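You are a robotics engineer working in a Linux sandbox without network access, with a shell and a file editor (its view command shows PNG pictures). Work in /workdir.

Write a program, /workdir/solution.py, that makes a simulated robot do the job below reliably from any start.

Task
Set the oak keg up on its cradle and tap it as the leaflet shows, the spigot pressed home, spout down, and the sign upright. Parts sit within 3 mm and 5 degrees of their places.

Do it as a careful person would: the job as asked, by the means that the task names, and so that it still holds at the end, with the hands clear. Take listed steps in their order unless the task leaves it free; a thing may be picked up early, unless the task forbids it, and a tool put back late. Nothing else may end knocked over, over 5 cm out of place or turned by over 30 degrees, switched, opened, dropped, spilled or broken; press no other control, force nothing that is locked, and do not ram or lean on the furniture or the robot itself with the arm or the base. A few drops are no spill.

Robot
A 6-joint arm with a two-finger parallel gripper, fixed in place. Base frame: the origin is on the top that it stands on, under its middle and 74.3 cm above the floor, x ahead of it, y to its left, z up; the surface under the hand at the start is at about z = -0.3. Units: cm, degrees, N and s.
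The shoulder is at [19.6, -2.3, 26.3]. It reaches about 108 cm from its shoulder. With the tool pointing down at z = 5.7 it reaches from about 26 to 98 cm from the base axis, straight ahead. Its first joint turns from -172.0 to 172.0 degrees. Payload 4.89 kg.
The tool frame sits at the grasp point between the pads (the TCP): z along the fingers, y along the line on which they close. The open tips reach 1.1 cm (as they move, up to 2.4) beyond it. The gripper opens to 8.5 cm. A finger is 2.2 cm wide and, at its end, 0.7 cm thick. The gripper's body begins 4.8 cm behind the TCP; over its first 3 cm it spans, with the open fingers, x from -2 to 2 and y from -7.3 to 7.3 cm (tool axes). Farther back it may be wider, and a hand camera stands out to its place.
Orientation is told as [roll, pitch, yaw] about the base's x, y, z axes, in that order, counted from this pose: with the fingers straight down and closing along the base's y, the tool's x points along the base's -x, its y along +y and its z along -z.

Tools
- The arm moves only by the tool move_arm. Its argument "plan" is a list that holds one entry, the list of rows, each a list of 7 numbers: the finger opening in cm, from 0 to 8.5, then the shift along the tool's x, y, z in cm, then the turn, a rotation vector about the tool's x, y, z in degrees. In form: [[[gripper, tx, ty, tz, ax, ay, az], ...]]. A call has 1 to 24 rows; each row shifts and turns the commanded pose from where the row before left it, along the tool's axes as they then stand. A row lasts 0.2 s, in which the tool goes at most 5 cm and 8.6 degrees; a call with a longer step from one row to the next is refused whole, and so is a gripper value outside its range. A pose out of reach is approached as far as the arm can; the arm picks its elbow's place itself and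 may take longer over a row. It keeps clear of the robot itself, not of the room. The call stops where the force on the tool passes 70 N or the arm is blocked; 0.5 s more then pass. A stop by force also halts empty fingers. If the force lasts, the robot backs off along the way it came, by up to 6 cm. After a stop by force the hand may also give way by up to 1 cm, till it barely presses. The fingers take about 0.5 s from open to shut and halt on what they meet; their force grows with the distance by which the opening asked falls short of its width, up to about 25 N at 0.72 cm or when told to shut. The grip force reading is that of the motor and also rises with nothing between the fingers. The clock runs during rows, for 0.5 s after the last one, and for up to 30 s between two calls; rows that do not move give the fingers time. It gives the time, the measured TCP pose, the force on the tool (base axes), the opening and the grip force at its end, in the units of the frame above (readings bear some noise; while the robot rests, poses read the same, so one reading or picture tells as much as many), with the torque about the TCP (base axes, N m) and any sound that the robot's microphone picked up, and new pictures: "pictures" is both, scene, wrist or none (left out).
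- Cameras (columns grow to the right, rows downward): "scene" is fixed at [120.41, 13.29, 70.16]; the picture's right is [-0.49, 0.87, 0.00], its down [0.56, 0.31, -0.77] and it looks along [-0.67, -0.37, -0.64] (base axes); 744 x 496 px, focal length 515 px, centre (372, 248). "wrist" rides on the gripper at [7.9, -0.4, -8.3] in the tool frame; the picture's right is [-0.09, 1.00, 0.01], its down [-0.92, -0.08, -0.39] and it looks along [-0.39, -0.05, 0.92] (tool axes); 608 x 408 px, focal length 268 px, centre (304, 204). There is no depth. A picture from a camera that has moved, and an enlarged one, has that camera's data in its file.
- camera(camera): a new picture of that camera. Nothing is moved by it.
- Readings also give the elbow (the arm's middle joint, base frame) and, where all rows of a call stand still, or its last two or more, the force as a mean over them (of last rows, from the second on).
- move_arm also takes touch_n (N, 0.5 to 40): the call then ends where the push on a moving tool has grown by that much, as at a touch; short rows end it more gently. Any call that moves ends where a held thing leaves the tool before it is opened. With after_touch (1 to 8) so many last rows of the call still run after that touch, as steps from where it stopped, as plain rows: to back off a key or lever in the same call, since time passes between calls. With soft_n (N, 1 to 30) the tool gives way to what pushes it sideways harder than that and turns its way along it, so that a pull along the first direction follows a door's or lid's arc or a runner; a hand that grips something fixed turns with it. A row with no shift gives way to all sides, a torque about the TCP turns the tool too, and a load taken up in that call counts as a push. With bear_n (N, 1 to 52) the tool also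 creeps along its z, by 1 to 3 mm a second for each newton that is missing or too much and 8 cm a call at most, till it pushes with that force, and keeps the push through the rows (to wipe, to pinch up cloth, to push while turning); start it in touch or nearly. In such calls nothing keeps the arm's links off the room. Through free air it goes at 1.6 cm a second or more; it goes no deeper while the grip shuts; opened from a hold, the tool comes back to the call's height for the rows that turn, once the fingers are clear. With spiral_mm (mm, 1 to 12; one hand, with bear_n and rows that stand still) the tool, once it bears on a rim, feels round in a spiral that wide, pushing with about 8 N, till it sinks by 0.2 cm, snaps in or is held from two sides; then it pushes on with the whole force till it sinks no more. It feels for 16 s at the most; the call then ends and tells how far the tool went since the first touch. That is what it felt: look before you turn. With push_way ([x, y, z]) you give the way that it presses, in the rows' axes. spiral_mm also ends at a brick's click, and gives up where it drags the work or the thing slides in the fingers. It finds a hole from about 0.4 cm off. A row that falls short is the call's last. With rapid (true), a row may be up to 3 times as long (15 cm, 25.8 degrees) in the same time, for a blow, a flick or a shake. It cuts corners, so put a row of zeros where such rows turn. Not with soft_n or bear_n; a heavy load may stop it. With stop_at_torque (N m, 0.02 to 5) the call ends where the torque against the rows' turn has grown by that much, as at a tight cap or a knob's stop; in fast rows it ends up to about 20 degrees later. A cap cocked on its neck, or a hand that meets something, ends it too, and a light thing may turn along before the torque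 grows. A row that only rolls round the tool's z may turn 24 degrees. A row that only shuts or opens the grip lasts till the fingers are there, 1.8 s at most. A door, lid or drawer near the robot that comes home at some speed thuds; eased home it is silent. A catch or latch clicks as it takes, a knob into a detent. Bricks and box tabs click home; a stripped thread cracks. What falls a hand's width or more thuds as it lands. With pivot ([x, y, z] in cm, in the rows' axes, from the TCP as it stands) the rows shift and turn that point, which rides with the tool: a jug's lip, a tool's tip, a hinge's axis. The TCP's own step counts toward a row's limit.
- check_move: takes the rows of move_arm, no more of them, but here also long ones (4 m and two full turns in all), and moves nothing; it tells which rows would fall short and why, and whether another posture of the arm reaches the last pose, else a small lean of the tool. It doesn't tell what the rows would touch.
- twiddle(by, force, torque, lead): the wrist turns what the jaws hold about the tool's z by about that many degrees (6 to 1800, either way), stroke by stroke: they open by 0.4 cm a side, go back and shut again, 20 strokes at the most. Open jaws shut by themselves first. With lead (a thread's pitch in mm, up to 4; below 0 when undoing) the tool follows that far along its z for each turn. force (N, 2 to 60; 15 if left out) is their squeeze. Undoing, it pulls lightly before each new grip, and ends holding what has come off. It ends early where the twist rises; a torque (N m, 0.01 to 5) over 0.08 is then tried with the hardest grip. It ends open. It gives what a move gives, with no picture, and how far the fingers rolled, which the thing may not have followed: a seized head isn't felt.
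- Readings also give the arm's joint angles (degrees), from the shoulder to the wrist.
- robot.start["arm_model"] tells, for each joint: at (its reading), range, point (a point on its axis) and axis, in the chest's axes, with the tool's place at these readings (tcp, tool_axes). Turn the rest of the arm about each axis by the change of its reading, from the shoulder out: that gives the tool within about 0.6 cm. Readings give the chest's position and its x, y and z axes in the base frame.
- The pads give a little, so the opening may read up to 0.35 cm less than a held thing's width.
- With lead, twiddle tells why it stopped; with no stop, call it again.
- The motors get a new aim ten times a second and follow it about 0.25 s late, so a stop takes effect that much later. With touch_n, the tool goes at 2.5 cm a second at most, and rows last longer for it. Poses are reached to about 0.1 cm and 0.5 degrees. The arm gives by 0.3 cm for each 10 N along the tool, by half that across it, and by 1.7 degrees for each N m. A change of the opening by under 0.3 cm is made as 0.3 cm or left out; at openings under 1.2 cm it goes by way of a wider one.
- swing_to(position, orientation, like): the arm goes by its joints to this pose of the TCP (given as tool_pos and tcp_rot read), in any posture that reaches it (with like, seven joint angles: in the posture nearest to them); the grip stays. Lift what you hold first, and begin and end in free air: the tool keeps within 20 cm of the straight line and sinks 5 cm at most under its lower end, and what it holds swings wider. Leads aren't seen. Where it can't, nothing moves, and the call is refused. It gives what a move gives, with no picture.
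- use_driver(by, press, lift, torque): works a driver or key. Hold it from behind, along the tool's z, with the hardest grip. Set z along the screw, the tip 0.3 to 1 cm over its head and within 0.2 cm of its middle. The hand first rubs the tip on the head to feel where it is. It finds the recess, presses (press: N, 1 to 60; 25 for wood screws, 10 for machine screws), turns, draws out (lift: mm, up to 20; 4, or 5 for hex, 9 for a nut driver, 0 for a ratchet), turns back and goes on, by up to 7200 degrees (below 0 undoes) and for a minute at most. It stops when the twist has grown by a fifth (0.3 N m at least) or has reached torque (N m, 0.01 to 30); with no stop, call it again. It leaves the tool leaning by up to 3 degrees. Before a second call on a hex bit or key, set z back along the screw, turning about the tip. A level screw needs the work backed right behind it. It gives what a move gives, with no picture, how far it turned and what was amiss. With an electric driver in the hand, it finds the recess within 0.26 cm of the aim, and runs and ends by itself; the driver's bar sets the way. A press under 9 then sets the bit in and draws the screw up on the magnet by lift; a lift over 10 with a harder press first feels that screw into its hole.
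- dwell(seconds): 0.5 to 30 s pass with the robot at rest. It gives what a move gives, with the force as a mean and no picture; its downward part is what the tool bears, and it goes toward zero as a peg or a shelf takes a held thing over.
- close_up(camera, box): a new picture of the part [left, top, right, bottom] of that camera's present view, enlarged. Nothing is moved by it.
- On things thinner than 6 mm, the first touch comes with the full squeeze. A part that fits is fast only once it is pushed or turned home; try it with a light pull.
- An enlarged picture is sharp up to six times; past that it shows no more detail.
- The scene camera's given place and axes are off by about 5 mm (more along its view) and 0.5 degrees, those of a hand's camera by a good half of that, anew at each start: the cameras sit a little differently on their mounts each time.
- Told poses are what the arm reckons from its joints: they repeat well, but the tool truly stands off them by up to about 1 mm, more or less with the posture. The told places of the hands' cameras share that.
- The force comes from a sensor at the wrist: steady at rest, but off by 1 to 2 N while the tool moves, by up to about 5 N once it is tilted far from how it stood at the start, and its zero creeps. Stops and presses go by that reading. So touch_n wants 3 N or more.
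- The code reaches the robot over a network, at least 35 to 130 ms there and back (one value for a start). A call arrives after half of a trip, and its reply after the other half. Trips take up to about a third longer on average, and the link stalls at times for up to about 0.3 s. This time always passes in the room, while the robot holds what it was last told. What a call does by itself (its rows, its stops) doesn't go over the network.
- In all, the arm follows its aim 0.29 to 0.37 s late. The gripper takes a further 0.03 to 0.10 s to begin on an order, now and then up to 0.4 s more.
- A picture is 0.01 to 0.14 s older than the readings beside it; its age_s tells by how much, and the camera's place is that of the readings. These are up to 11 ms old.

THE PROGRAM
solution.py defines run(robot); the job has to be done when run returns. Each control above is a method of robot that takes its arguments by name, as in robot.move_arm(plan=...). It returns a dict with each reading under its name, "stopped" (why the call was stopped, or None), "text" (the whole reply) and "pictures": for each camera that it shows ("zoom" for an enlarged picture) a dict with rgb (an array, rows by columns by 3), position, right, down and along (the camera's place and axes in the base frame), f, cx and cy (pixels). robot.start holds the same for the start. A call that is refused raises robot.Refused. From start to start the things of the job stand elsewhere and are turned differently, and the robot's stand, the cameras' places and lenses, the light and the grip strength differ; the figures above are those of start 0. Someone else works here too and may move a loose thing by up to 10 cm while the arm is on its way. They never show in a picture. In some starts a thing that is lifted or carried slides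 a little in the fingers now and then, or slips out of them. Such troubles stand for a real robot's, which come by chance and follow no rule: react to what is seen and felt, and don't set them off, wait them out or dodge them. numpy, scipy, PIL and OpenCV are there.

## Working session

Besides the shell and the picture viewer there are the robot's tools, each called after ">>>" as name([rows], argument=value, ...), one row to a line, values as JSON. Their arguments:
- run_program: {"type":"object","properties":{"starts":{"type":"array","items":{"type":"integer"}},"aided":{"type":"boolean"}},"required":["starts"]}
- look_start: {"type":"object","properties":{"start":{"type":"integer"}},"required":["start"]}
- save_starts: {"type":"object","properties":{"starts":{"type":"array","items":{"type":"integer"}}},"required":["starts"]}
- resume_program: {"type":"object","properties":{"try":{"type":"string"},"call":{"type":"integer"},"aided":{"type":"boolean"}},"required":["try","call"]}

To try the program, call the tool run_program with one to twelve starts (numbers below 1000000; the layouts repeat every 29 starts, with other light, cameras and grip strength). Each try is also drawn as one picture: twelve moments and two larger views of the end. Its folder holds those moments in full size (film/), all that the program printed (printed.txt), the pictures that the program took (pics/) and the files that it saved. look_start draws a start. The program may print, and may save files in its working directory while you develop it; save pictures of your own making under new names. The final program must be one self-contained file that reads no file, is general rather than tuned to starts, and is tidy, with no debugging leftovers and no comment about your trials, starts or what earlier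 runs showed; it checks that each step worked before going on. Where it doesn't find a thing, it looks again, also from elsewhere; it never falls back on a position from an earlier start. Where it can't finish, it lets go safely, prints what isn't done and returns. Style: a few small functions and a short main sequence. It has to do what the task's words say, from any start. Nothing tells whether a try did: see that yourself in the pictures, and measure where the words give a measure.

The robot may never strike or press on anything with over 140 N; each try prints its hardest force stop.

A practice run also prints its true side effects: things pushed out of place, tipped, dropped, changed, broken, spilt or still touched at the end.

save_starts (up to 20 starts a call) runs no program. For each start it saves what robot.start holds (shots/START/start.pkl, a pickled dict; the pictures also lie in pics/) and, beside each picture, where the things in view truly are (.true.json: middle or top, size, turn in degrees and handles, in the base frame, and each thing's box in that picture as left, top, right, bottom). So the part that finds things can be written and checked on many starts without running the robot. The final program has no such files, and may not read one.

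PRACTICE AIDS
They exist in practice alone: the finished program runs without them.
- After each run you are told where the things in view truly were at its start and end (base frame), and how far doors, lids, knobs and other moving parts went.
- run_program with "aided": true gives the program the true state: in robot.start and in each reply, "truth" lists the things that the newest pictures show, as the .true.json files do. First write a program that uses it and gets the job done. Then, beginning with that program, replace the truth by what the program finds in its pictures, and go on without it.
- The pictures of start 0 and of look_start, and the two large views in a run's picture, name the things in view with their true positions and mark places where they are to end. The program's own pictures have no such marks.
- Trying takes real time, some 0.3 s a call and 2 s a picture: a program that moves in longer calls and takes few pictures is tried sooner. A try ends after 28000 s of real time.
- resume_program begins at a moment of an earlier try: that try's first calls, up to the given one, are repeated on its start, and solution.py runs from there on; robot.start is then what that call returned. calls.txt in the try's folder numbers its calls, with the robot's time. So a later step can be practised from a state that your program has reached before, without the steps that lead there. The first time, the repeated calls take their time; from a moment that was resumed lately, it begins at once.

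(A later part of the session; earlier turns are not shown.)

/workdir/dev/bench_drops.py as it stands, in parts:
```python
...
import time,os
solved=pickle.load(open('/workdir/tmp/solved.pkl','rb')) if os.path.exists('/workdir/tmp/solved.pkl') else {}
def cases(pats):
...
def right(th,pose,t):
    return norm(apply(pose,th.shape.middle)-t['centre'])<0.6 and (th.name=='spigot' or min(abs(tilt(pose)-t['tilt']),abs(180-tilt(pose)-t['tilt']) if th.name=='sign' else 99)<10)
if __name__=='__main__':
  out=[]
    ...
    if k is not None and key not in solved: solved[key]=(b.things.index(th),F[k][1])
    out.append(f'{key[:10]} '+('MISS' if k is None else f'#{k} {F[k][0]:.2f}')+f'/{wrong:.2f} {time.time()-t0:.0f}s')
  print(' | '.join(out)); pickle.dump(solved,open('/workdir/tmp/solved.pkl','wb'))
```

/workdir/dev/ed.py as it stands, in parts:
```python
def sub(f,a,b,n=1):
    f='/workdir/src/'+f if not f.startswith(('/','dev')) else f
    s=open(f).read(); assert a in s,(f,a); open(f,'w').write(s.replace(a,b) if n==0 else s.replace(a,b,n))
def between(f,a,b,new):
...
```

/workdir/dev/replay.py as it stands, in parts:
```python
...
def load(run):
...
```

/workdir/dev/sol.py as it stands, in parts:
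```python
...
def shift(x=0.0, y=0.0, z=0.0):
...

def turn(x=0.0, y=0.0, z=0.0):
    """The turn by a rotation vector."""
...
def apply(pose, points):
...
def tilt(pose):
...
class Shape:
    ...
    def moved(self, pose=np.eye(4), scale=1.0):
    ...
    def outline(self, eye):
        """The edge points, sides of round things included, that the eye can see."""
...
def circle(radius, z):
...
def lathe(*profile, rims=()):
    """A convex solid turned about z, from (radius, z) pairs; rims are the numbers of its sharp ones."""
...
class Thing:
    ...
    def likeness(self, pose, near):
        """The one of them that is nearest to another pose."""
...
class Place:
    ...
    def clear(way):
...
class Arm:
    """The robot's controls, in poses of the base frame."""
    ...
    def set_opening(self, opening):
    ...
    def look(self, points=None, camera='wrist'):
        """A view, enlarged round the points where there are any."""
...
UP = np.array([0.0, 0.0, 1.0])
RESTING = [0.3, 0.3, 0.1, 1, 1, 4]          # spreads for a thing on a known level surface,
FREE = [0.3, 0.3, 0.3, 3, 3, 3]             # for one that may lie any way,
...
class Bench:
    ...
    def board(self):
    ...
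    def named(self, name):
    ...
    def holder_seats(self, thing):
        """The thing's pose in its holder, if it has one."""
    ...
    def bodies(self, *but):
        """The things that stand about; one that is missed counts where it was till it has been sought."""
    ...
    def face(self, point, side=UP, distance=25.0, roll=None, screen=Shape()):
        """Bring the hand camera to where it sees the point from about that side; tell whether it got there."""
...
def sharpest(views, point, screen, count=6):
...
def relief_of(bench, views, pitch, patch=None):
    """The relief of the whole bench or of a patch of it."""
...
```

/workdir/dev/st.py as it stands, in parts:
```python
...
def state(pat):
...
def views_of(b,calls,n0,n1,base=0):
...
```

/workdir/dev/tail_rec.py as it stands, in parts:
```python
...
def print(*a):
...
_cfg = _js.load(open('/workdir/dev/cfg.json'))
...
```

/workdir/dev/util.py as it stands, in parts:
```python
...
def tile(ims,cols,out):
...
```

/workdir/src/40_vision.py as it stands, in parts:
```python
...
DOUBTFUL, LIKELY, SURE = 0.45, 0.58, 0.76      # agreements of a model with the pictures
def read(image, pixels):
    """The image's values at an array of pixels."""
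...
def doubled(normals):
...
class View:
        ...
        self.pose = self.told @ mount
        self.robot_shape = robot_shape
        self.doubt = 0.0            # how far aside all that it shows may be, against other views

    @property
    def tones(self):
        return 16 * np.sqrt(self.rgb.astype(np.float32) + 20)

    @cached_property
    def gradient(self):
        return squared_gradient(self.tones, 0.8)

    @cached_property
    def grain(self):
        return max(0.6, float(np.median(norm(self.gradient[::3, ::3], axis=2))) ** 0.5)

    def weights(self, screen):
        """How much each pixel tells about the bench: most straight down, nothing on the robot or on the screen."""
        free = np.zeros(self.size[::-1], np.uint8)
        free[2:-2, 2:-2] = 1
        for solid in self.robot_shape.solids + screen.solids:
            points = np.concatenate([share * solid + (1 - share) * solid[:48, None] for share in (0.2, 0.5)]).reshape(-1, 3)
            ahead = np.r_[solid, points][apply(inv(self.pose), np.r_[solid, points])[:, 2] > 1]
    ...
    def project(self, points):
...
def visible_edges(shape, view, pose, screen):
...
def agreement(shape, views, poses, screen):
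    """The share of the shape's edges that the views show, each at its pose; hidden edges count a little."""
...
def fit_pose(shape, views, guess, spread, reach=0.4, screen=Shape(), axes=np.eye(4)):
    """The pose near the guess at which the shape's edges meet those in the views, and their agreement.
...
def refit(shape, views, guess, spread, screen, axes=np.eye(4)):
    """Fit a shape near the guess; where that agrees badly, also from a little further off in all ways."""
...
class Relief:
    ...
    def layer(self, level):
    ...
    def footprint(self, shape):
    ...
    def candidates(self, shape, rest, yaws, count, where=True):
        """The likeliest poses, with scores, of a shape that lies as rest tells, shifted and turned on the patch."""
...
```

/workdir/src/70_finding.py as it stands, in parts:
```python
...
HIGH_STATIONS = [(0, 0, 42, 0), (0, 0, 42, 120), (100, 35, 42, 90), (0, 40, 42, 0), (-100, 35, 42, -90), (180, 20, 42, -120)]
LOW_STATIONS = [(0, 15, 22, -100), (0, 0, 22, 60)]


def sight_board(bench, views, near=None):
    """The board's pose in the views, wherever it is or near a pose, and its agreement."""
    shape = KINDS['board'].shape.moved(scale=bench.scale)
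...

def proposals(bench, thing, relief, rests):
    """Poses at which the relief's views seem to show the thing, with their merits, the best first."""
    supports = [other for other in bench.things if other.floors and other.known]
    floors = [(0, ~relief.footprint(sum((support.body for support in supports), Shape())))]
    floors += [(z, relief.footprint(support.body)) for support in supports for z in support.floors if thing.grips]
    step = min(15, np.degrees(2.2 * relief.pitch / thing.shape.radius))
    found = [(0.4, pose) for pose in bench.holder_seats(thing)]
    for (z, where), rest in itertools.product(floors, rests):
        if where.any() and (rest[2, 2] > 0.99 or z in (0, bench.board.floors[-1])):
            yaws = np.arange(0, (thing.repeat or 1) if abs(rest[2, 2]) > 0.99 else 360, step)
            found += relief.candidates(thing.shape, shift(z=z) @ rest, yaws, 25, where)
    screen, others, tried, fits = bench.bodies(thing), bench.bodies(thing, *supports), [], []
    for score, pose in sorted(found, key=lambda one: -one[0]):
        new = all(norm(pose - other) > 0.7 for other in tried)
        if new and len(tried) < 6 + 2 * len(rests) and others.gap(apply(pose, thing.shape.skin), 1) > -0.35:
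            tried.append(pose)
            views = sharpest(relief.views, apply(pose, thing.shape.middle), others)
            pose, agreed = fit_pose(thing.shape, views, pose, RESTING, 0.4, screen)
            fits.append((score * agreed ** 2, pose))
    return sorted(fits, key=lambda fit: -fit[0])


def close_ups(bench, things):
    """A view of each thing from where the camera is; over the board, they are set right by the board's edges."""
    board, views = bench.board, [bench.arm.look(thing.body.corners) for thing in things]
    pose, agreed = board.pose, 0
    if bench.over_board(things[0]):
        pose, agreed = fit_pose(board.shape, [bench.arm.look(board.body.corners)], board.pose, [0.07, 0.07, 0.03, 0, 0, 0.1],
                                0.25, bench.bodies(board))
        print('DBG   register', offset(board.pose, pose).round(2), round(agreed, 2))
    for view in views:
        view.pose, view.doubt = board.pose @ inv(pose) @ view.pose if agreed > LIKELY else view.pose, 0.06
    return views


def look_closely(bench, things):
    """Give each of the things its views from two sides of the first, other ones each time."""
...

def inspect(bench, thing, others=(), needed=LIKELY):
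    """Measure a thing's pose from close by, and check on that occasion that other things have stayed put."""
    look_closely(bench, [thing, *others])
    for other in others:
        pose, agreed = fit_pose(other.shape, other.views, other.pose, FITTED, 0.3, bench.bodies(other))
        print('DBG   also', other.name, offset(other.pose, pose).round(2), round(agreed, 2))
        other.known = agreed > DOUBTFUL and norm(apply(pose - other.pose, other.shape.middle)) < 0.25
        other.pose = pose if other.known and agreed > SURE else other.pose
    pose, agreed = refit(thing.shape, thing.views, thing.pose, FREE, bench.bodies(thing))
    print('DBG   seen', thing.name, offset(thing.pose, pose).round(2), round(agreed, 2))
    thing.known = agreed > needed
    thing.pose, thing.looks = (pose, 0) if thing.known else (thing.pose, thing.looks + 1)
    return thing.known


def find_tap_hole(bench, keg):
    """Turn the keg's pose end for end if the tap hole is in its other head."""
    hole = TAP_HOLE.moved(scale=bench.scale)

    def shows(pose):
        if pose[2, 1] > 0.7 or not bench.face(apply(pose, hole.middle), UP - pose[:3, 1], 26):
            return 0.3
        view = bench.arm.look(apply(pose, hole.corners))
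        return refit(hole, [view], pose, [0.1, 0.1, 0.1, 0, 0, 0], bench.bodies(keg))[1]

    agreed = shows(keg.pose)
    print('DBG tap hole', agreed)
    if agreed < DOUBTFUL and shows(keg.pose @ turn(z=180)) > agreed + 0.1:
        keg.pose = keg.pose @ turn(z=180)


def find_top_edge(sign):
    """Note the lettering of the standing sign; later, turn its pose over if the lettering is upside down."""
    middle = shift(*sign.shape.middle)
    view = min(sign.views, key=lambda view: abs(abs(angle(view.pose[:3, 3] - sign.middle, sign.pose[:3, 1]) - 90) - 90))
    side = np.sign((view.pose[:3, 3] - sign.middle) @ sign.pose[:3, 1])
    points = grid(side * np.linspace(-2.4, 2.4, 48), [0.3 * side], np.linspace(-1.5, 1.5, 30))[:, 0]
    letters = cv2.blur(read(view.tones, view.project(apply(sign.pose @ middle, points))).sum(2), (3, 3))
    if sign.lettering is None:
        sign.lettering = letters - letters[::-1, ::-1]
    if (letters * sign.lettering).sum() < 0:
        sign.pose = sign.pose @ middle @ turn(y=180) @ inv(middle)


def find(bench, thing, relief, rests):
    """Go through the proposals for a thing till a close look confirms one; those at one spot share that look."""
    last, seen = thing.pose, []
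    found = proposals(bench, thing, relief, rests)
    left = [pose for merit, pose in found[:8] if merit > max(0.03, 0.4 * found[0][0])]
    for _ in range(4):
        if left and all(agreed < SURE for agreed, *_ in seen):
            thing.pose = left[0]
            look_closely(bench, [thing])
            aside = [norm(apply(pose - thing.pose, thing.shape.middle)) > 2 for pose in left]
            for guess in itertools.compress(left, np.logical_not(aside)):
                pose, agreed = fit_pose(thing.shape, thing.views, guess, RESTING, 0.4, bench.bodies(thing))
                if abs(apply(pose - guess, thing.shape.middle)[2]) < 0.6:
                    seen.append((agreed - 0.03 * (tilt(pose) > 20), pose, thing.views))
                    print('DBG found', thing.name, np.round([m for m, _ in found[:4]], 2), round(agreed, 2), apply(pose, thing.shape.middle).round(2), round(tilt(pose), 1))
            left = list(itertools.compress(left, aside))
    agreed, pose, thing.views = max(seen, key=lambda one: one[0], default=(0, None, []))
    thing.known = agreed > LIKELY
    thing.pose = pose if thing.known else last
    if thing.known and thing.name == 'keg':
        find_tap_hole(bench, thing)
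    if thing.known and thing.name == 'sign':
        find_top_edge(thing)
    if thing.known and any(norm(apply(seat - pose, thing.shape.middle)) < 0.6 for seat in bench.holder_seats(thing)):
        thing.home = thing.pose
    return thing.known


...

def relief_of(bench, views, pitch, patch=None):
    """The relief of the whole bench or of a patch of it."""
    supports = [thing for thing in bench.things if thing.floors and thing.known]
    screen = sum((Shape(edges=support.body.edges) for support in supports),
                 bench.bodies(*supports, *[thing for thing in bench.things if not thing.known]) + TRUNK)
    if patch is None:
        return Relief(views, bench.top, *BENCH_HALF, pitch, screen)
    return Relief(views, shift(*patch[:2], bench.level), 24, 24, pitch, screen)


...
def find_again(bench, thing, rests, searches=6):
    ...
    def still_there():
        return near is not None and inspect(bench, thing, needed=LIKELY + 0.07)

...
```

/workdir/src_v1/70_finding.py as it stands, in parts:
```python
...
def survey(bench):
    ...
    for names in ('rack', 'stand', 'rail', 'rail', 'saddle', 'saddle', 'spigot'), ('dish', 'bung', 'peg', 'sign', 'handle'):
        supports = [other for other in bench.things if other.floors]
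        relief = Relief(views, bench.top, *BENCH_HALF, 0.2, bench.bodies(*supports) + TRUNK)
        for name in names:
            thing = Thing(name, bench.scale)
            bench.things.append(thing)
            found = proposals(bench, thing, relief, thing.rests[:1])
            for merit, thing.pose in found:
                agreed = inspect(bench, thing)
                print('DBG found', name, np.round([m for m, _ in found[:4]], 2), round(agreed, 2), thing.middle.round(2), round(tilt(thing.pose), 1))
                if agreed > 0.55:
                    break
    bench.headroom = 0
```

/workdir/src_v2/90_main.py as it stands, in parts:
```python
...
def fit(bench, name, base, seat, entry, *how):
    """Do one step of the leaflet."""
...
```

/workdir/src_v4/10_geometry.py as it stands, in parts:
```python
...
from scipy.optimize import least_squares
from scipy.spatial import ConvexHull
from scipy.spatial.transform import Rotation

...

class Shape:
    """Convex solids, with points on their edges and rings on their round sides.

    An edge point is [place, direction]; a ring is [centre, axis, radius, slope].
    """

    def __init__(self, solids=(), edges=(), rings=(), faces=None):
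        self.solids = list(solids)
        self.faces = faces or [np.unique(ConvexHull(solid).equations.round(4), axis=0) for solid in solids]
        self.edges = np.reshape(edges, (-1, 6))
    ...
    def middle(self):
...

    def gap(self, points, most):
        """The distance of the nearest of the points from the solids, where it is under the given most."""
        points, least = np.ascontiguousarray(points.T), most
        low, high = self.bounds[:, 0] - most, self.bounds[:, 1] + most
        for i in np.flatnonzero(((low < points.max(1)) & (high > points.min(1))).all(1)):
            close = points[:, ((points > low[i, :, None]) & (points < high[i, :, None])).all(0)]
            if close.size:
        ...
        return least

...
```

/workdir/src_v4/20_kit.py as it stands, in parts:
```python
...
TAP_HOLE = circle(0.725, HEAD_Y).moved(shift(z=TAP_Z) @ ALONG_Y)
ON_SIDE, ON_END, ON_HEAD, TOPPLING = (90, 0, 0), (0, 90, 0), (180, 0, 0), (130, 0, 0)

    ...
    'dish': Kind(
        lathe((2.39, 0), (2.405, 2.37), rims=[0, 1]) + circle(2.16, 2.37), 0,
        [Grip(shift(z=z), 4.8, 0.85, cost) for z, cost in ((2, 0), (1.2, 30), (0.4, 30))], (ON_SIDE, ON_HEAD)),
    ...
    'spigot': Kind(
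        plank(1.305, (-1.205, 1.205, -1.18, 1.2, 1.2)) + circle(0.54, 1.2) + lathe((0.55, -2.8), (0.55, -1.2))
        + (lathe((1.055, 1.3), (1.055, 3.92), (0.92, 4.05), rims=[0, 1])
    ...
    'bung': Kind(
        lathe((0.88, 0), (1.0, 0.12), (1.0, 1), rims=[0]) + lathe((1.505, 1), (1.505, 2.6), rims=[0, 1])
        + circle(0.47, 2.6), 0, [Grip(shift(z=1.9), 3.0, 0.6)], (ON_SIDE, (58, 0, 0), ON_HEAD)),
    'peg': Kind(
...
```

```bash
cd /workdir && cat > tmp/tum.py <<'E'
from bench_drops import *
import os
SIDES = Rotation.random(400, random_state=0).apply([0, 0, 1])
@lru_cache(maxsize=None)
def outlines(shape):
    found = [shape.outline(shape.middle + 1000 * side) - np.r_[shape.middle, 0, 0, 0] for side in SIDES]
    return np.float32([edges[np.linspace(0, len(edges) - 1, 48).astype(int)] for edges in found])
def tumbled(self, shape, count, seed=0, N=60000, PW=6):
    random = np.random.default_rng(seed)
    volume = np.array([self.layer(level) for level in range(45)]).transpose(3, 2, 0, 1).copy()
    depths = -((shape.corners - shape.middle) @ SIDES.T).min(0)
    def scores(turns, middles):
        axes = np.float32(turns.as_matrix())
        side = (axes[:, 2] @ np.float32(SIDES.T)).argmax(1)
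        edges = (outlines(shape)[side].reshape(-1, 96, 3) @ axes.swapaxes(1, 2)).reshape(-1, 48, 6)
        cells = ((edges[..., :3] + np.float32(middles[:, None])) / self.pitch + 0.5).astype(np.int32)
        shown = volume.reshape(-1, 3)[np.ravel_multi_index(cells.T, volume.shape[:3], mode='clip').T]
        suits = shown[..., 2] * edges[..., 5] ** 8 - (shown[..., :2] * doubled(edges[..., 3:5])).sum(2)
        return suits.mean(1) - 0.5 * np.maximum(depths[side] - middles[:, 2] - 0.3, 0)
    strength = norm(volume[..., :2], axis=3).astype(float) ** PW
    cells = random.choice(strength.size, N, p=strength.ravel() / strength.sum())
    turns = Rotation.random(N, random_state=random)
    middles = np.transpose(np.unravel_index(cells, strength.shape)) * self.pitch - turns.apply(random.choice(shape.skin, N) - shape.middle)
    best = np.argsort(-scores(turns, middles))[:400]
    turns, middles = turns[best], middles[best]
    for keep in np.geomspace(400, 60, 30).astype(int):
        n = len(middles); brood = np.repeat(np.arange(n), 30)
        size = np.tile(np.r_[0, np.geomspace(0.05, 0.3 * shape.radius, 29)], n)[:, None]
        steps = size * random.normal(size=(len(brood), 6)) * (random.random((len(brood), 6)) < 0.5)
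        arms = np.sqrt((np.ptp(shape.corners, axis=0) ** 2).sum() - np.ptp(shape.corners, axis=0) ** 2) / 2
        middles = middles[brood] + turns[brood].apply(steps[:, :3])
        turns = turns[brood] * Rotation.from_rotvec(steps[:, 3:] / arms)
        score = scores(turns, middles).reshape(n, 30)
        best = (score.argmax(1) + 30 * np.arange(n))[np.argsort(-score.max(1))[:keep]]
        turns, middles, score = turns[best], middles[best], score.ravel()[best]
    return [(s, self.corner @ shift(*m) @ turn(*t) @ shift(*-shape.middle)) for s, m, t in zip(score, middles, turns.as_rotvec(degrees=True))]
if __name__=='__main__':
  out=[]
  for key,b,th,V,p,t in cases(sys.argv[1:]):
    R=relief_of(b,V,0.2,p); t0=time.time(); F=tumbled(R,th.shape,0); t1=time.time()-t0
    tried=[];fits=[]
    for s,q in F:
        if all(norm(th.likeness(q,o)-o)>.7 for o in tried) and len(tried)<20:
            tried.append(q); vs=sharpest(V,apply(q,th.shape.middle),b.bodies(th,b.board)); q,a=fit_pose(th.shape,vs,q,FREE,.4,b.bodies(th)); fits.append((s*a*a,q,s,a))
    fits.sort(key=lambda f:-f[0])
    k=next((k for k,f in enumerate(fits) if right(th,f[1],t)),None)
    wrong=max([f[0] for f in fits if norm(apply(f[1],th.shape.middle)-t['centre'])>2],default=0)
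    if k is not None and key not in solved: solved[key]=(b.things.index(th),fits[k][1])
    out.append(f'{key[:10]} '+(f'MISS({norm(apply(fits[0][1],th.shape.middle)-t["centre"]):.1f} {fits[0][2]:.2f} {fits[0][3]:.2f})' if k is None else f'#{k} {fits[k][2]:.2f} {fits[k][3]:.2f} n{sum(right(th,q,t) for _,q in F)}')+f'/{wrong:.2f} {t1:.0f}s')
  print(' | '.join(out)); pickle.dump(solved,open('/workdir/tmp/solved.pkl','wb'))
E
./P tmp/tum.py
```

```text
11_170_rai #0 0.77 0.83 n11/0.07 3s | 11_201_rai #0 0.88 0.88 n8/0.05 3s | 11_232_sad #0 0.78 0.86 n10/0.03 4s | 11_264_sad #0 0.59 0.87 n11/0.05 3s | 11_300_dis #0 0.57 0.87 n9/0.03 3s | 11_335_spi #0 0.69 0.83 n3/0.02 3s | 11_370_han #0 0.64 0.75 n1/0.06 3s | 11_402_bun #0 0.80 0.66 n60/0.00 3s | 11_438_peg MISS(44.0 0.45 0.34)/0.05 3s | 11_472_sig MISS(8.2 0.54 0.37)/0.08 3s | 12_185_rai #0 0.78 0.87 n0/0.07 3s | 13_181_rai #0 0.86 0.87 n18/0.05 4s | 13_215_rai #0 0.65 0.84 n15/0.05 3s | 13_247_sad #0 0.52 0.86 n19/0.11 3s | 13_281_sad #0 0.80 0.81 n10/0.05 3s | 13_312_dis #0 0.49 0.66 n4/0.04 3s | 13_344_spi #0 0.55 0.88 n5/0.05 3s | 13_380_han #0 0.61 0.72 n0/0.09 3s | 13_424_peg MISS(18.3 0.77 0.28)/0.06 3s | 13_457_sig #0 0.66 0.78 n26/0.06 3s | 15_193_rai #0 0.74 0.73 n4/0.03 4s | 15_224_rai #0 0.78 0.84 n3/0.04 4s | 15_257_sad #0 0.84 0.83 n7/0.07 4s | 15_291_sad #0 0.79 0.83 n11/0.05 4s | 15_323_dis #0 0.90 0.78 n35/0.00 3s | 15_360_han #0 0.59 0.75 n1/0.05 3s | 15_392_sig #0 0.65 0.78 n5/0.07 3s | 16_280_sad #0 0.81 0.78 n5/0.02 3s | 16_312_dis #0 0.35 0.65 n2/0.04 3s | 16_351_han #0 0.51 0.65 n0/0.11 3s | 16_384_sig MISS(22.7 0.67 0.28)/0.05 3s | 17_177_rai #0 0.89 0.78 n17/0.00 3s | 17_210_rai #0 0.87 0.84 n14/0.08 3s | 17_242_sad #0 0.67 0.79 n17/0.04 3s | 17_276_sad #0 0.84 0.75 n6/0.16 3s | 17_340_spi #0 0.62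 0.80 n8/0.03 3s | 17_411_bun #0 0.47 0.76 n7/0.03 3s | 17_445_peg #0 0.54 0.68 n4/0.03 3s | 3_564_hand #0 0.47 0.68 n0/0.08 3s | 4_193_hand #0 0.55 0.59 n0/0.08 3s
```

```bash
cd /workdir && cat > tmp/d.py <<'E'
from st import *
import util
st,calls=load('022_start3'); ims=[]
for stt,n0,n1 in ('state_682*',676,682),('state_860*',853,860),('state_945*',884,890):
    b=state('022_start3/'+stt); h=b.named('handle')[0]; V=[v for v in views_of(b,calls,n0,n1) if v.focal>600]
    print(h.middle,tilt(h.pose),[round(agreement(h.shape,[v],[h.pose],b.bodies(h)),2) for v in V],[round(v.grain,1) for v in V])
    for v in V[-2:]:
        im=v.rgb.copy()
        for u in v.project(apply(h.pose,visible_edges(h.shape,v,h.pose,b.bodies(h))[:,:3])): cv2.circle(im,tuple(u.astype(int)),2,(255,0,255),-1)
        ims.append(cv2.resize(im,(456,306)))
util.tile(ims,3,'tmp/a.png')
E
./P tmp/d.py
```

```text
[15.286 47.256  9.17 ] 1.4096136897766107 [np.float64(0.36), np.float64(0.21)] [0.6, 0.6]
[15.286 47.256  9.17 ] 1.4096136897766107 [np.float64(0.01), np.float64(0.0)] [0.6, 0.6]
[37.725 31.266 -0.273] 2.997140163771624 [np.float64(0.64), np.float64(0.69)] [0.6, 0.6]
```

View /workdir/tmp/a.png

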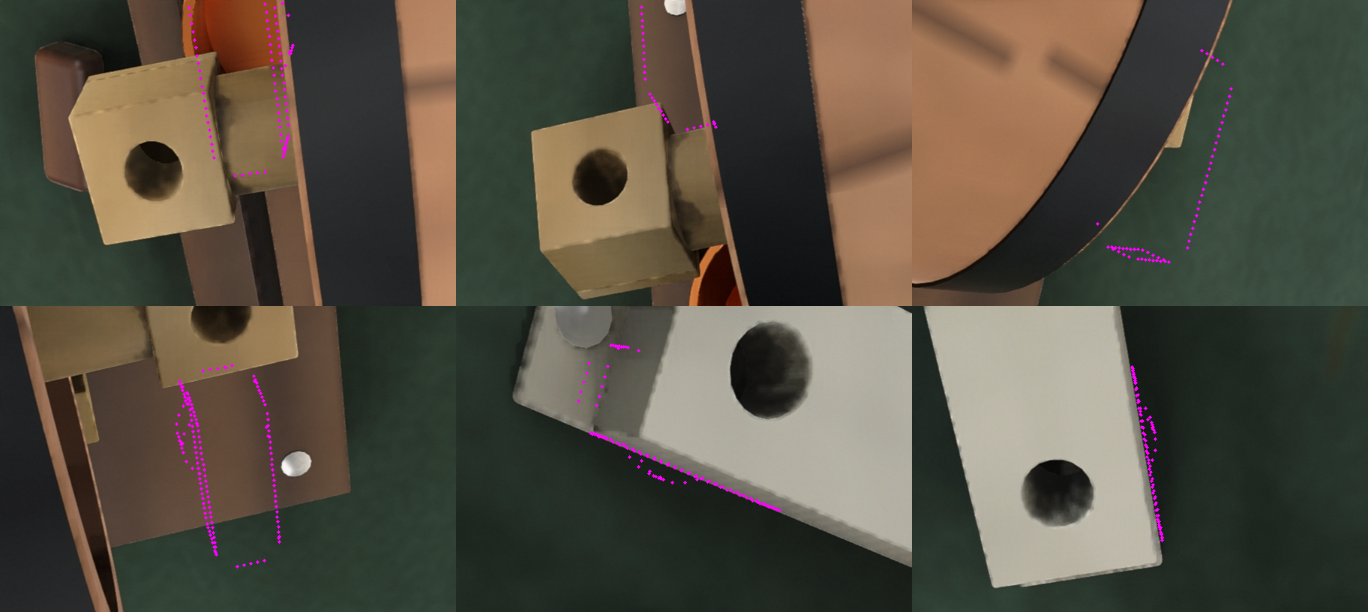

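```bash
cd /workdir && cat > tmp/e.py <<'E'
from ed import *
f='10_geometry.py'
sub(f,'''class Shape:
''','''SIDES = np.float32(Rotation.random(400, random_state=0).apply([0, 0, 1]))


class Shape:
''')
sub(f,'''    def gap(self, points, most):''','''    @cached_property
    def outlines(self):
        """48 edge points, counted from its middle, as seen from far off on each of the SIDES."""
        found = [self.outline(self.middle + 1000 * side) - np.r_[self.middle, 0, 0, 0] for side in SIDES]
        return np.float32([edges[np.linspace(0, len(edges) - 1, 48).astype(int)] for edges in found])

    def gap(self, points, most):''')
sub(f,"from scipy.spatial import ConvexHull\n","from scipy.spatial import ConvexHull, distance_matrix\n")
f='40_vision.py'
s=open('/workdir/src/'+f).read().rstrip('\n')+'''


def suitability(shape, volume, pitch, turns, middles):
    """How well the shape's outline from above suits a stack of layers, for many attitudes and places of its middle."""
    axes = np.float32(turns.as_matrix())
    edges = shape.outlines[(axes[:, 2] @ SIDES.T).argmax(1)]
    edges = (edges.reshape(len(axes), -1, 3) @ axes.swapaxes(1, 2)).reshape(edges.shape)
    points = edges[..., :3] + np.float32(middles[:, None])
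    cells = np.ravel_multi_index((points / pitch + 0.5).astype(np.int32).T, volume.shape[:3], mode='clip').T
    shown = volume.reshape(-1, 3)[cells]
    suits = shown[..., 2] * edges[..., 5] ** 8 - (shown[..., :2] * doubled(edges[..., 3:5])).sum(2)
    return suits.mean(1) + np.minimum(points[..., 2].min(1), 0)


def fittest(scores, middles, count):
    """The numbers of the best candidates; each further one at the same spot counts less."""
    order = np.argsort(-scores)[:2000]
    crowd = np.tril(distance_matrix(middles[order], middles[order]) < 2).sum(1)
    return order[np.argsort(0.08 * np.log(crowd) - scores[order])[:count]]


def tumbled(shape, relief):
    """The likeliest poses, with scores, of a shape that may lie any way: random ones, bred to suit the relief."""
    volume = np.array([relief.layer(level) for level in range(int(9 / relief.pitch))]).transpose(3, 2, 0, 1).copy()
    random, count, brood = np.random.default_rng(0), 40000, 30
    strength = norm(volume[..., :2], axis=3).astype(float) ** 6 + 1e-9
    cells = np.unravel_index(random.choice(strength.size, count, p=strength.ravel() / strength.sum()), strength.shape)
    turns = Rotation.random(count, random_state=0)
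    middles = np.transpose(cells) * relief.pitch - turns.apply(random.choice(shape.skin, count) - shape.middle)
    scores, best = suitability(shape, volume, relief.pitch, turns, middles), np.arange(count)
    levers = np.sqrt((1 - np.eye(3)) @ np.ptp(shape.corners, axis=0) ** 2) / 2
    for keep in np.geomspace(400, 60, 30).astype(int):
        parents = np.repeat(best[fittest(scores[best], middles[best], keep)], brood)
        steps = random.normal(size=(keep * brood, 6)) * random.integers(2, size=(keep * brood, 6))
        steps *= np.tile(np.geomspace(0.02, 0.3 * shape.radius, brood) - 0.02, keep)[:, None]
        middles = middles[parents] + turns[parents].apply(steps[:, :3])
        turns = turns[parents] * Rotation.from_rotvec(steps[:, 3:] / levers)
        scores = suitability(shape, volume, relief.pitch, turns, middles)
        best = scores.reshape(keep, brood).argmax(1) + brood * np.arange(keep)
    return [(scores[i], relief.corner @ shift(*middles[i]) @ turn(*turns[i].as_rotvec(degrees=True)) @ shift(*-shape.middle))
            for i in best]
'''
open('/workdir/src/'+f,'w').write(s)
f='70_finding.py'
between(f,"def proposals(","def close_ups(",'''def could_rest(bench, thing, pose):
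    """Whether in that pose the thing would lie on the bench or on something else, and not inside of it."""
    skin, others = apply(pose, thing.shape.skin), bench.bodies(thing)
    height = skin[:, 2].min() - bench.level
    return height > -0.5 and min(height, others.gap(skin, 1)) < 0.9 and others.gap(apply(pose, [thing.shape.middle]), 1) > -0.3


def distinct(thing, found, count):
    """The best of the scored poses that differ from each other."""
    kept = []
    for score, pose in sorted(found, key=lambda one: -one[0]):
        if len(kept) < count and all(norm(thing.likeness(pose, other) - other) > 0.7 for _, other in kept):
            kept.append((score, pose))
    return kept


def level_candidates(bench, thing, relief, rests):
    """Scored poses of a thing in its holder, or in one of its rests on the bench or on a fixture."""
    supports = [other for other in bench.things if other.floors and other.known]
    floors = [(0, ~relief.footprint(sum((support.body for support in supports), Shape())))]
    floors += [(z, relief.footprint(support.body)) for support in supports for z in support.floors if thing.grips]
    step = min(15, np.degrees(2.2 * relief.pitch / thing.shape.radius))
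    found = [(0.4, pose) for pose in bench.holder_seats(thing)]
    for (z, where), rest in itertools.product(floors, rests):
        if where.any() and (rest[2, 2] > 0.99 or z in (0, bench.board.floors[-1])):
            yaws = np.arange(0, (thing.repeat or 1) if abs(rest[2, 2]) > 0.99 else 360, step)
            found += relief.candidates(thing.shape, shift(z=z) @ rest, yaws, 25, where)
    others = bench.bodies(thing, *supports)
    return [(score, pose) for score, pose in found if others.gap(apply(pose, thing.shape.skin), 1) > -0.35]


def proposals(bench, thing, relief, rests):
    """Poses at which the relief's views seem to show the thing, with their merits, the best first."""
    found = [(*one, RESTING) for one in distinct(thing, level_candidates(bench, thing, relief, rests), 6 + 2 * len(rests))]
    if len(rests) > 1 and relief.size[0] == relief.size[1]:
        found += [(*one, FREE) for one in distinct(thing, tumbled(thing.shape, relief), 20)]
    screen, others, fits = bench.bodies(thing), bench.bodies(thing, *[one for one in bench.things if one.floors]), []
    for score, pose, spread in found:
        views = sharpest(relief.views, apply(pose, thing.shape.middle), others)
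        pose, agreed = fit_pose(thing.shape, views, pose, spread, 0.4, screen)
        fits.append((score * agreed ** 2, pose))
    return sorted(fits, key=lambda fit: -fit[0])


''')
sub(f,"def inspect(bench, thing, others=(), needed=LIKELY):","def inspect(bench, thing, others=()):")
sub(f,"    thing.known = agreed > needed\n","    thing.known = agreed > (LIKELY if norm(apply(pose - thing.pose, thing.shape.middle)) < 0.7 else SURE)\n")
sub(f,"inspect(bench, thing, needed=LIKELY + 0.07)","inspect(bench, thing)")
between(f,"def find(bench","    agreed, pose, thing.views = max(seen",'''def examine(bench, thing, guesses, wide_views):
    """Look closely at one spot; return the agreement, pose and views of the guess or other pose that fits best."""
    def best_of(guesses, spread):
        fits = [fit_pose(thing.shape, thing.views, guess, spread, 0.4, bench.bodies(thing)) for guess in guesses]
        fits = [(agreed - 0.03 * (tilt(pose) > 20), pose) for pose, agreed in fits if could_rest(bench, thing, pose)]
        return max(fits, key=lambda fit: fit[0], default=(0, thing.pose))

    thing.pose = guesses[0]
    look_closely(bench, [thing])
    agreed, pose = best_of(guesses, RESTING)
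    print('DBG found', thing.name, [len(guesses)], round(agreed, 2), apply(pose, thing.shape.middle).round(2), round(tilt(pose), 1))
    if agreed < SURE and thing.grips and thing.views:
        views = thing.views + sharpest(wide_views, thing.middle, Shape(), 3)
        relief = relief_of(bench, views, 0.06 + 0.015 * thing.shape.radius, thing.middle, 3 + thing.shape.radius)
        other = best_of([pose for _, pose in distinct(thing, tumbled(thing.shape, relief), 20)], FREE)
        print('DBG tumbled', thing.name, round(other[0], 2), apply(other[1], thing.shape.middle).round(2), round(tilt(other[1]), 1))
        agreed, pose = other if other[0] > max(agreed, LIKELY) + 0.05 else (agreed, pose)
    return agreed, pose, thing.views


def find(bench, thing, relief, rests):
    """Go through the proposals for a thing till a close look confirms one; those at one spot share that look."""
    last, seen = thing.pose, []
    found = proposals(bench, thing, relief, rests)
    left = [pose for merit, pose in found[:12] if merit > max(0.03, 0.4 * found[0][0])]
    while left and len(seen) < 4 and all(agreed < SURE for agreed, *_ in seen):
        here = np.array([norm(apply(pose - left[0], thing.shape.middle)) < 2 for pose in left])
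        seen.append(examine(bench, thing, list(itertools.compress(left, here)), relief.views))
        left = list(itertools.compress(left, ~here))
''')
sub(f,"def relief_of(bench, views, pitch, patch=None):","def relief_of(bench, views, pitch, patch=None, half=24):")
sub(f,"bench.level), 24, 24, pitch","bench.level), half, half, pitch")
E
./P tmp/e.py; ./build.sh; cat > tmp/d.py <<'E'
from bench_drops import *
out=[]
def lc(bench,things):
    things[0].views=sharpest(V,things[0].middle,bench.bodies(things[0],bench.board),3)
sol.look_closely=lc; sol.find_top_edge=lambda s:0; log=[]
sol.print=lambda *a: log.append(f'{a[0][4]}{a[3] if a[0][4]=="f" else a[2]}'.replace('0.','.'))
for key,b,th,V,p,t in cases(sys.argv[1:]):
    t0=time.time(); log.clear(); ok=find(b,th,relief_of(b,V,0.2,p),th.rests)
    out.append(f'{key[:10]} {"ok" if ok and right(th,th.pose,t) else "WRONG" if ok else "MISS"} {" ".join(log)} {time.time()-t0:.0f}s')
print(' | '.join(out))
E
(./P tmp/d.py 11 12 13 3 4 > tmp/o1 2>&1 & ./P tmp/d.py 15 16 17 > tmp/o2 2>&1; wait); cat tmp/o1 tmp/o2
```

```text
11_170_rai ok f.8 9s | 11_201_rai ok f.88 9s | 11_232_sad ok f.82 8s | 11_264_sad ok f.87 7s | 11_300_dis ok f.84 5s | 11_335_spi ok f.84 8s | 11_370_han ok f.69 t.69 10s | 11_402_bun MISS f.57 t.59 8s | 11_438_peg MISS f.18 t.37 8s | 11_472_sig ok f.87 5s | 12_185_rai ok f.84 8s | 13_181_rai ok f.83 8s | 13_215_rai ok f.85 9s | 13_247_sad ok f.86 8s | 13_281_sad ok f.8 8s | 13_312_dis ok f.67 t.67 8s | 13_344_spi ok f.85 7s | 13_380_han ok f.64 t.64 9s | 13_424_peg ok f.76 5s | 13_457_sig ok f.75 t.74 8s | 3_564_hand ok f.68 t.53 f0 t.27 13s | 4_193_hand MISS f.51 t.55 f.47 t.49 f0 t.55 f.28 t.42 20s
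15_193_rai ok f.75 t.75 11s | 15_224_rai ok f.83 9s | 15_257_sad ok f.76 t.76 11s | 15_291_sad ok f.84 8s | 15_323_dis ok f.8 4s | 15_360_han ok f.74 t.74 9s | 15_392_sig ok f.52 t.76 9s | 16_280_sad ok f.78 8s | 16_312_dis MISS f.52 t.52 8s | 16_351_han ok f.7 t.69 9s | 16_384_sig MISS f.38 t.38 f.35 t.28 f.27 t.27 f.28 t.23 17s | 17_177_rai ok f.71 t.72 12s | 17_210_rai ok f.79 9s | 17_242_sad ok f.74 t.74 12s | 17_276_sad ok f.69 t.68 11s | 17_340_spi ok f.74 t.75 10s | 17_411_bun ok f.76 t.75 7s | 17_445_peg ok f.0 f.35 t.67 f.22 t.16 11s
```

```bash
cd /workdir && cat > tmp/e.py <<'E'
from ed import *
sub('70_finding.py',"    if len(rests) > 1 and relief.size[0] == relief.size[1]:","    if len(rests) > 1 and max(relief.size) < 300:       # a patch can be searched in all attitudes")
sub('40_vision.py',"    volume = np.array([relief.layer(level) for level in range(int(9 / relief.pitch))]).transpose(3, 2, 0, 1).copy()","    levels = range(int((6 + shape.radius) / relief.pitch))\n    volume = np.array([relief.layer(level) for level in levels]).transpose(3, 2, 0, 1).copy()")
E
./P tmp/e.py; ./build.sh; cat > tmp/d.py <<'E'
from bench_drops import *
import util
ims=[]
for key,b,th,V,p,t in cases(['11_402','11_370','13_312','17_411','13_424','17_340']):
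    q=solved[key][1]; vs=sharpest(V,apply(q,th.shape.middle),b.bodies(th,b.board),2)
    for v in vs: v.doubt=.1
    for v in vs:
        q1,a=fit_pose(th.shape,[v],q,[.1,.1,.01,1,1,2],.3,b.bodies(th)); v.doubt=0; q1,a=fit_pose(th.shape,[v],q1,[.1,.1,.01,1,1,2],.2,b.bodies(th))
        c=apply(q1,th.shape.middle); z=v.focal/norm(v.pose[:3,3]-c); k=150/(z*th.shape.radius*1.1); u0=v.project(c)
        im=cv2.warpAffine(v.rgb,np.array([[k,0,150-k*(u0[0]-.5)],[0,k,150-k*(u0[1]-.5)]]),(300,300),flags=cv2.INTER_CUBIC)
        for u in v.project(apply(q1,visible_edges(th.shape,v,q1,b.bodies(th))[:,:3])): cv2.circle(im,tuple(((u-u0)*k+150).round().astype(int)),1,(0,255,255),-1)
        cv2.putText(im,f'{a:.2f}',(3,15),0,.5,(255,255,0),1); ims.append(im)
util.tile(ims,4,'tmp/a.png')
E
./P tmp/d.py
```

```text
(no output)
```

View /workdir/tmp/a.png

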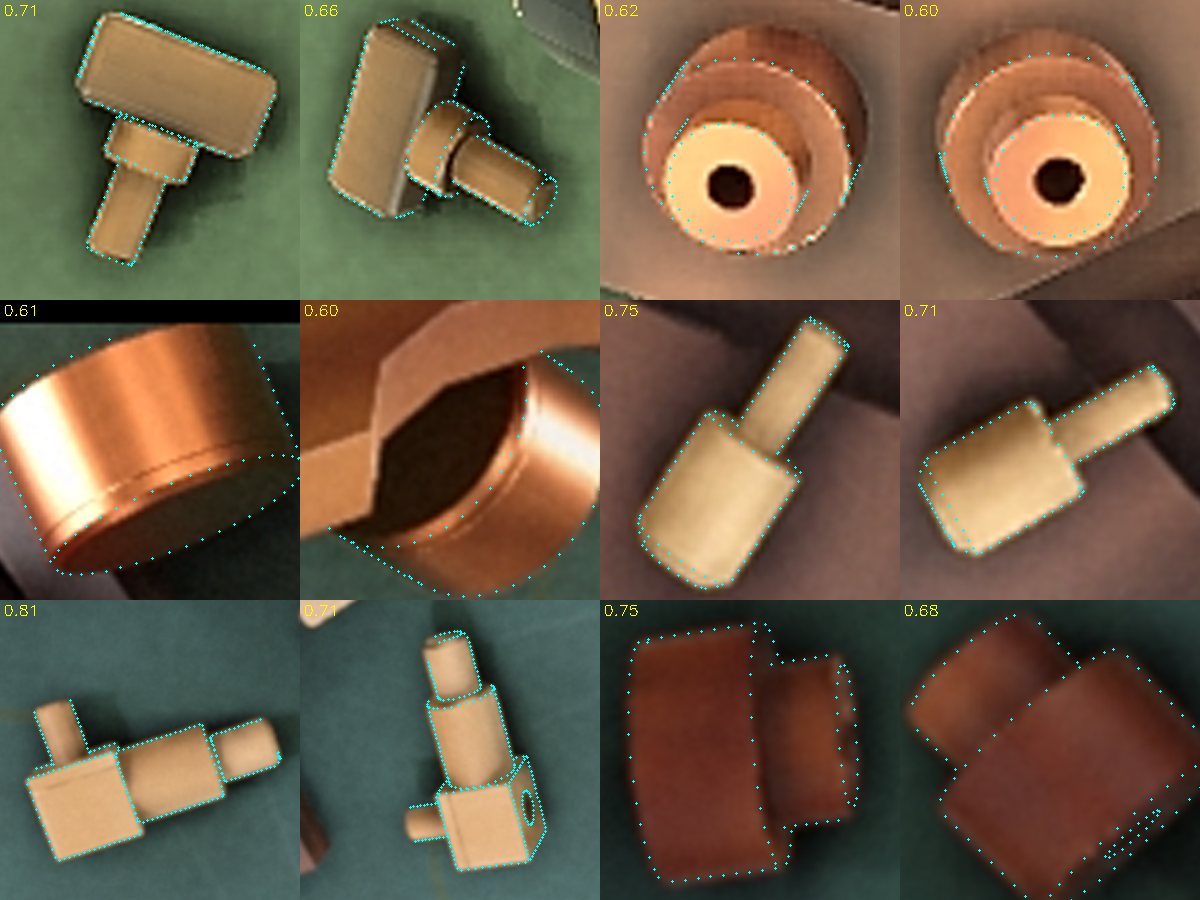

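```bash
cd /workdir && cat > tmp/e.py <<'E'
from ed import *
f='20_kit.py'
sub(f,'''lathe((0.88, 0), (1.0, 0.12), (1.0, 1), rims=[0]) + lathe((1.505, 1), (1.505, 2.6), rims=[0, 1])
        + circle(0.47, 2.6), 0,''','''lathe((0.88, 0), (1.0, 0.12), (1.0, 1), rims=[1]) + lathe((1.505, 1), (1.505, 2.6), rims=[0, 1])
        + circle(0.33, 0) + circle(0.47, 2.6), 0,''')
sub(f,"lathe((0.55, -2.8), (0.55, -1.2))","lathe((0.55, -2.8), (0.55, -1.2), rims=[0])")
sub(f,"+ circle(2.16, 2.37), 0,","+ DISH_RIM, 0,")
sub(f,"ON_SIDE, ON_END, ON_HEAD, TOPPLING =","DISH_RIM = circle(2.16, 2.37)\nON_SIDE, ON_END, ON_HEAD, TOPPLING =")
f='70_finding.py'
sub(f,"LOW_STATIONS = [(0, 15, 22, -100), (0, 0, 22, 60)]\n","""LOW_STATIONS = [(0, 15, 22, -100), (0, 0, 22, 60)]

# Things whose ends differ by an opening alone: its rim, the way that it faces, and the move that swaps the ends.
OPENINGS = {'keg': (TAP_HOLE, (0, -1, 0), turn(z=180)), 'dish': (DISH_RIM, UP, shift(*DISH_RIM.middle) @ turn(x=180))}
""")
between(f,"def find_tap_hole(","def find_top_edge(",'''def find_opening(bench, thing, rim, facing, swap):
    """Turn the thing's pose end for end if its opening is at the other end."""
    rim = rim.moved(scale=bench.scale)

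    def shows(pose):
        outward = pose[:3, :3] @ facing
        if outward[2] < -0.7 or not bench.face(apply(pose, rim.middle), UP + outward, 26):
            return 0.3
        view = bench.arm.look(apply(pose, rim.corners))
        return refit(rim, [view], pose, [0.1, 0.1, 0.1, 0, 0, 0], bench.bodies(thing))[1]

    agreed = shows(thing.pose)
    print('DBG opening', agreed)
    if agreed < LIKELY and shows(thing.pose @ swap) > agreed + 0.1:
        thing.pose = thing.pose @ swap


''')
sub(f,"""    if thing.known and thing.name == 'keg':
        find_tap_hole(bench, thing)""","""    if thing.known and thing.name in OPENINGS:
        find_opening(bench, thing, *OPENINGS[thing.name])""")
E
./P tmp/e.py; ./build.sh; cat > dev/p_slips.py <<'E'
# practice: let chosen parts fall once, somewhere along their carry
_follow, _carry, _assemble = Arm.follow, carry, assemble
_S = {}
def assemble(bench, parts):
    if 'rng' not in _S:
        _S['rng'] = rng = np.random.default_rng(int(abs(bench.board.pose[0, 3])) + _cfg.get('seed', 0))
        pool = [p for p in parts if not p.fitted and p.name in _cfg.get('names', p.name)]
        _S['parts'] = [pool[i] for i in rng.permutation(len(pool))[:_cfg.get('slips', 3)]]
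    _assemble(bench, parts)
def carry(bench, place):
    if bench.held in _S['parts']:
        _S['parts'].remove(bench.held); _S['now'] = _S['rng'].uniform(0.15, 0.9)
    try: return _carry(bench, place)
    finally: _S.pop('now', 0)
def _f(arm, poses, **o):
    if 'now' not in _S: return _follow(arm, poses, **o)
    k = int(_S.pop('now') * len(poses)); r = _follow(arm, poses[:k], **o)
    if r: return r
    arm.opening = min(arm.width + 1.2, 8.5); _follow(arm, poses[k:k + 1] * 3); arm.set_opening(0)
    return 'left'
Arm.follow = _f
E
echo '{"patch":"/workdir/dev/p_slips.py","most":1700}' > dev/cfg.json; sed -i "s/elif t.startswith('DBG hold')/elif t.startswith('DBG tumbled'): fs.append('t'+t.split()[3][1:])\n    elif t.startswith('DBG opening'): fs.append('o'+t.split()[2][1:4])\n    elif t.startswith('DBG hold')/" S
```

```text
(no output)
```

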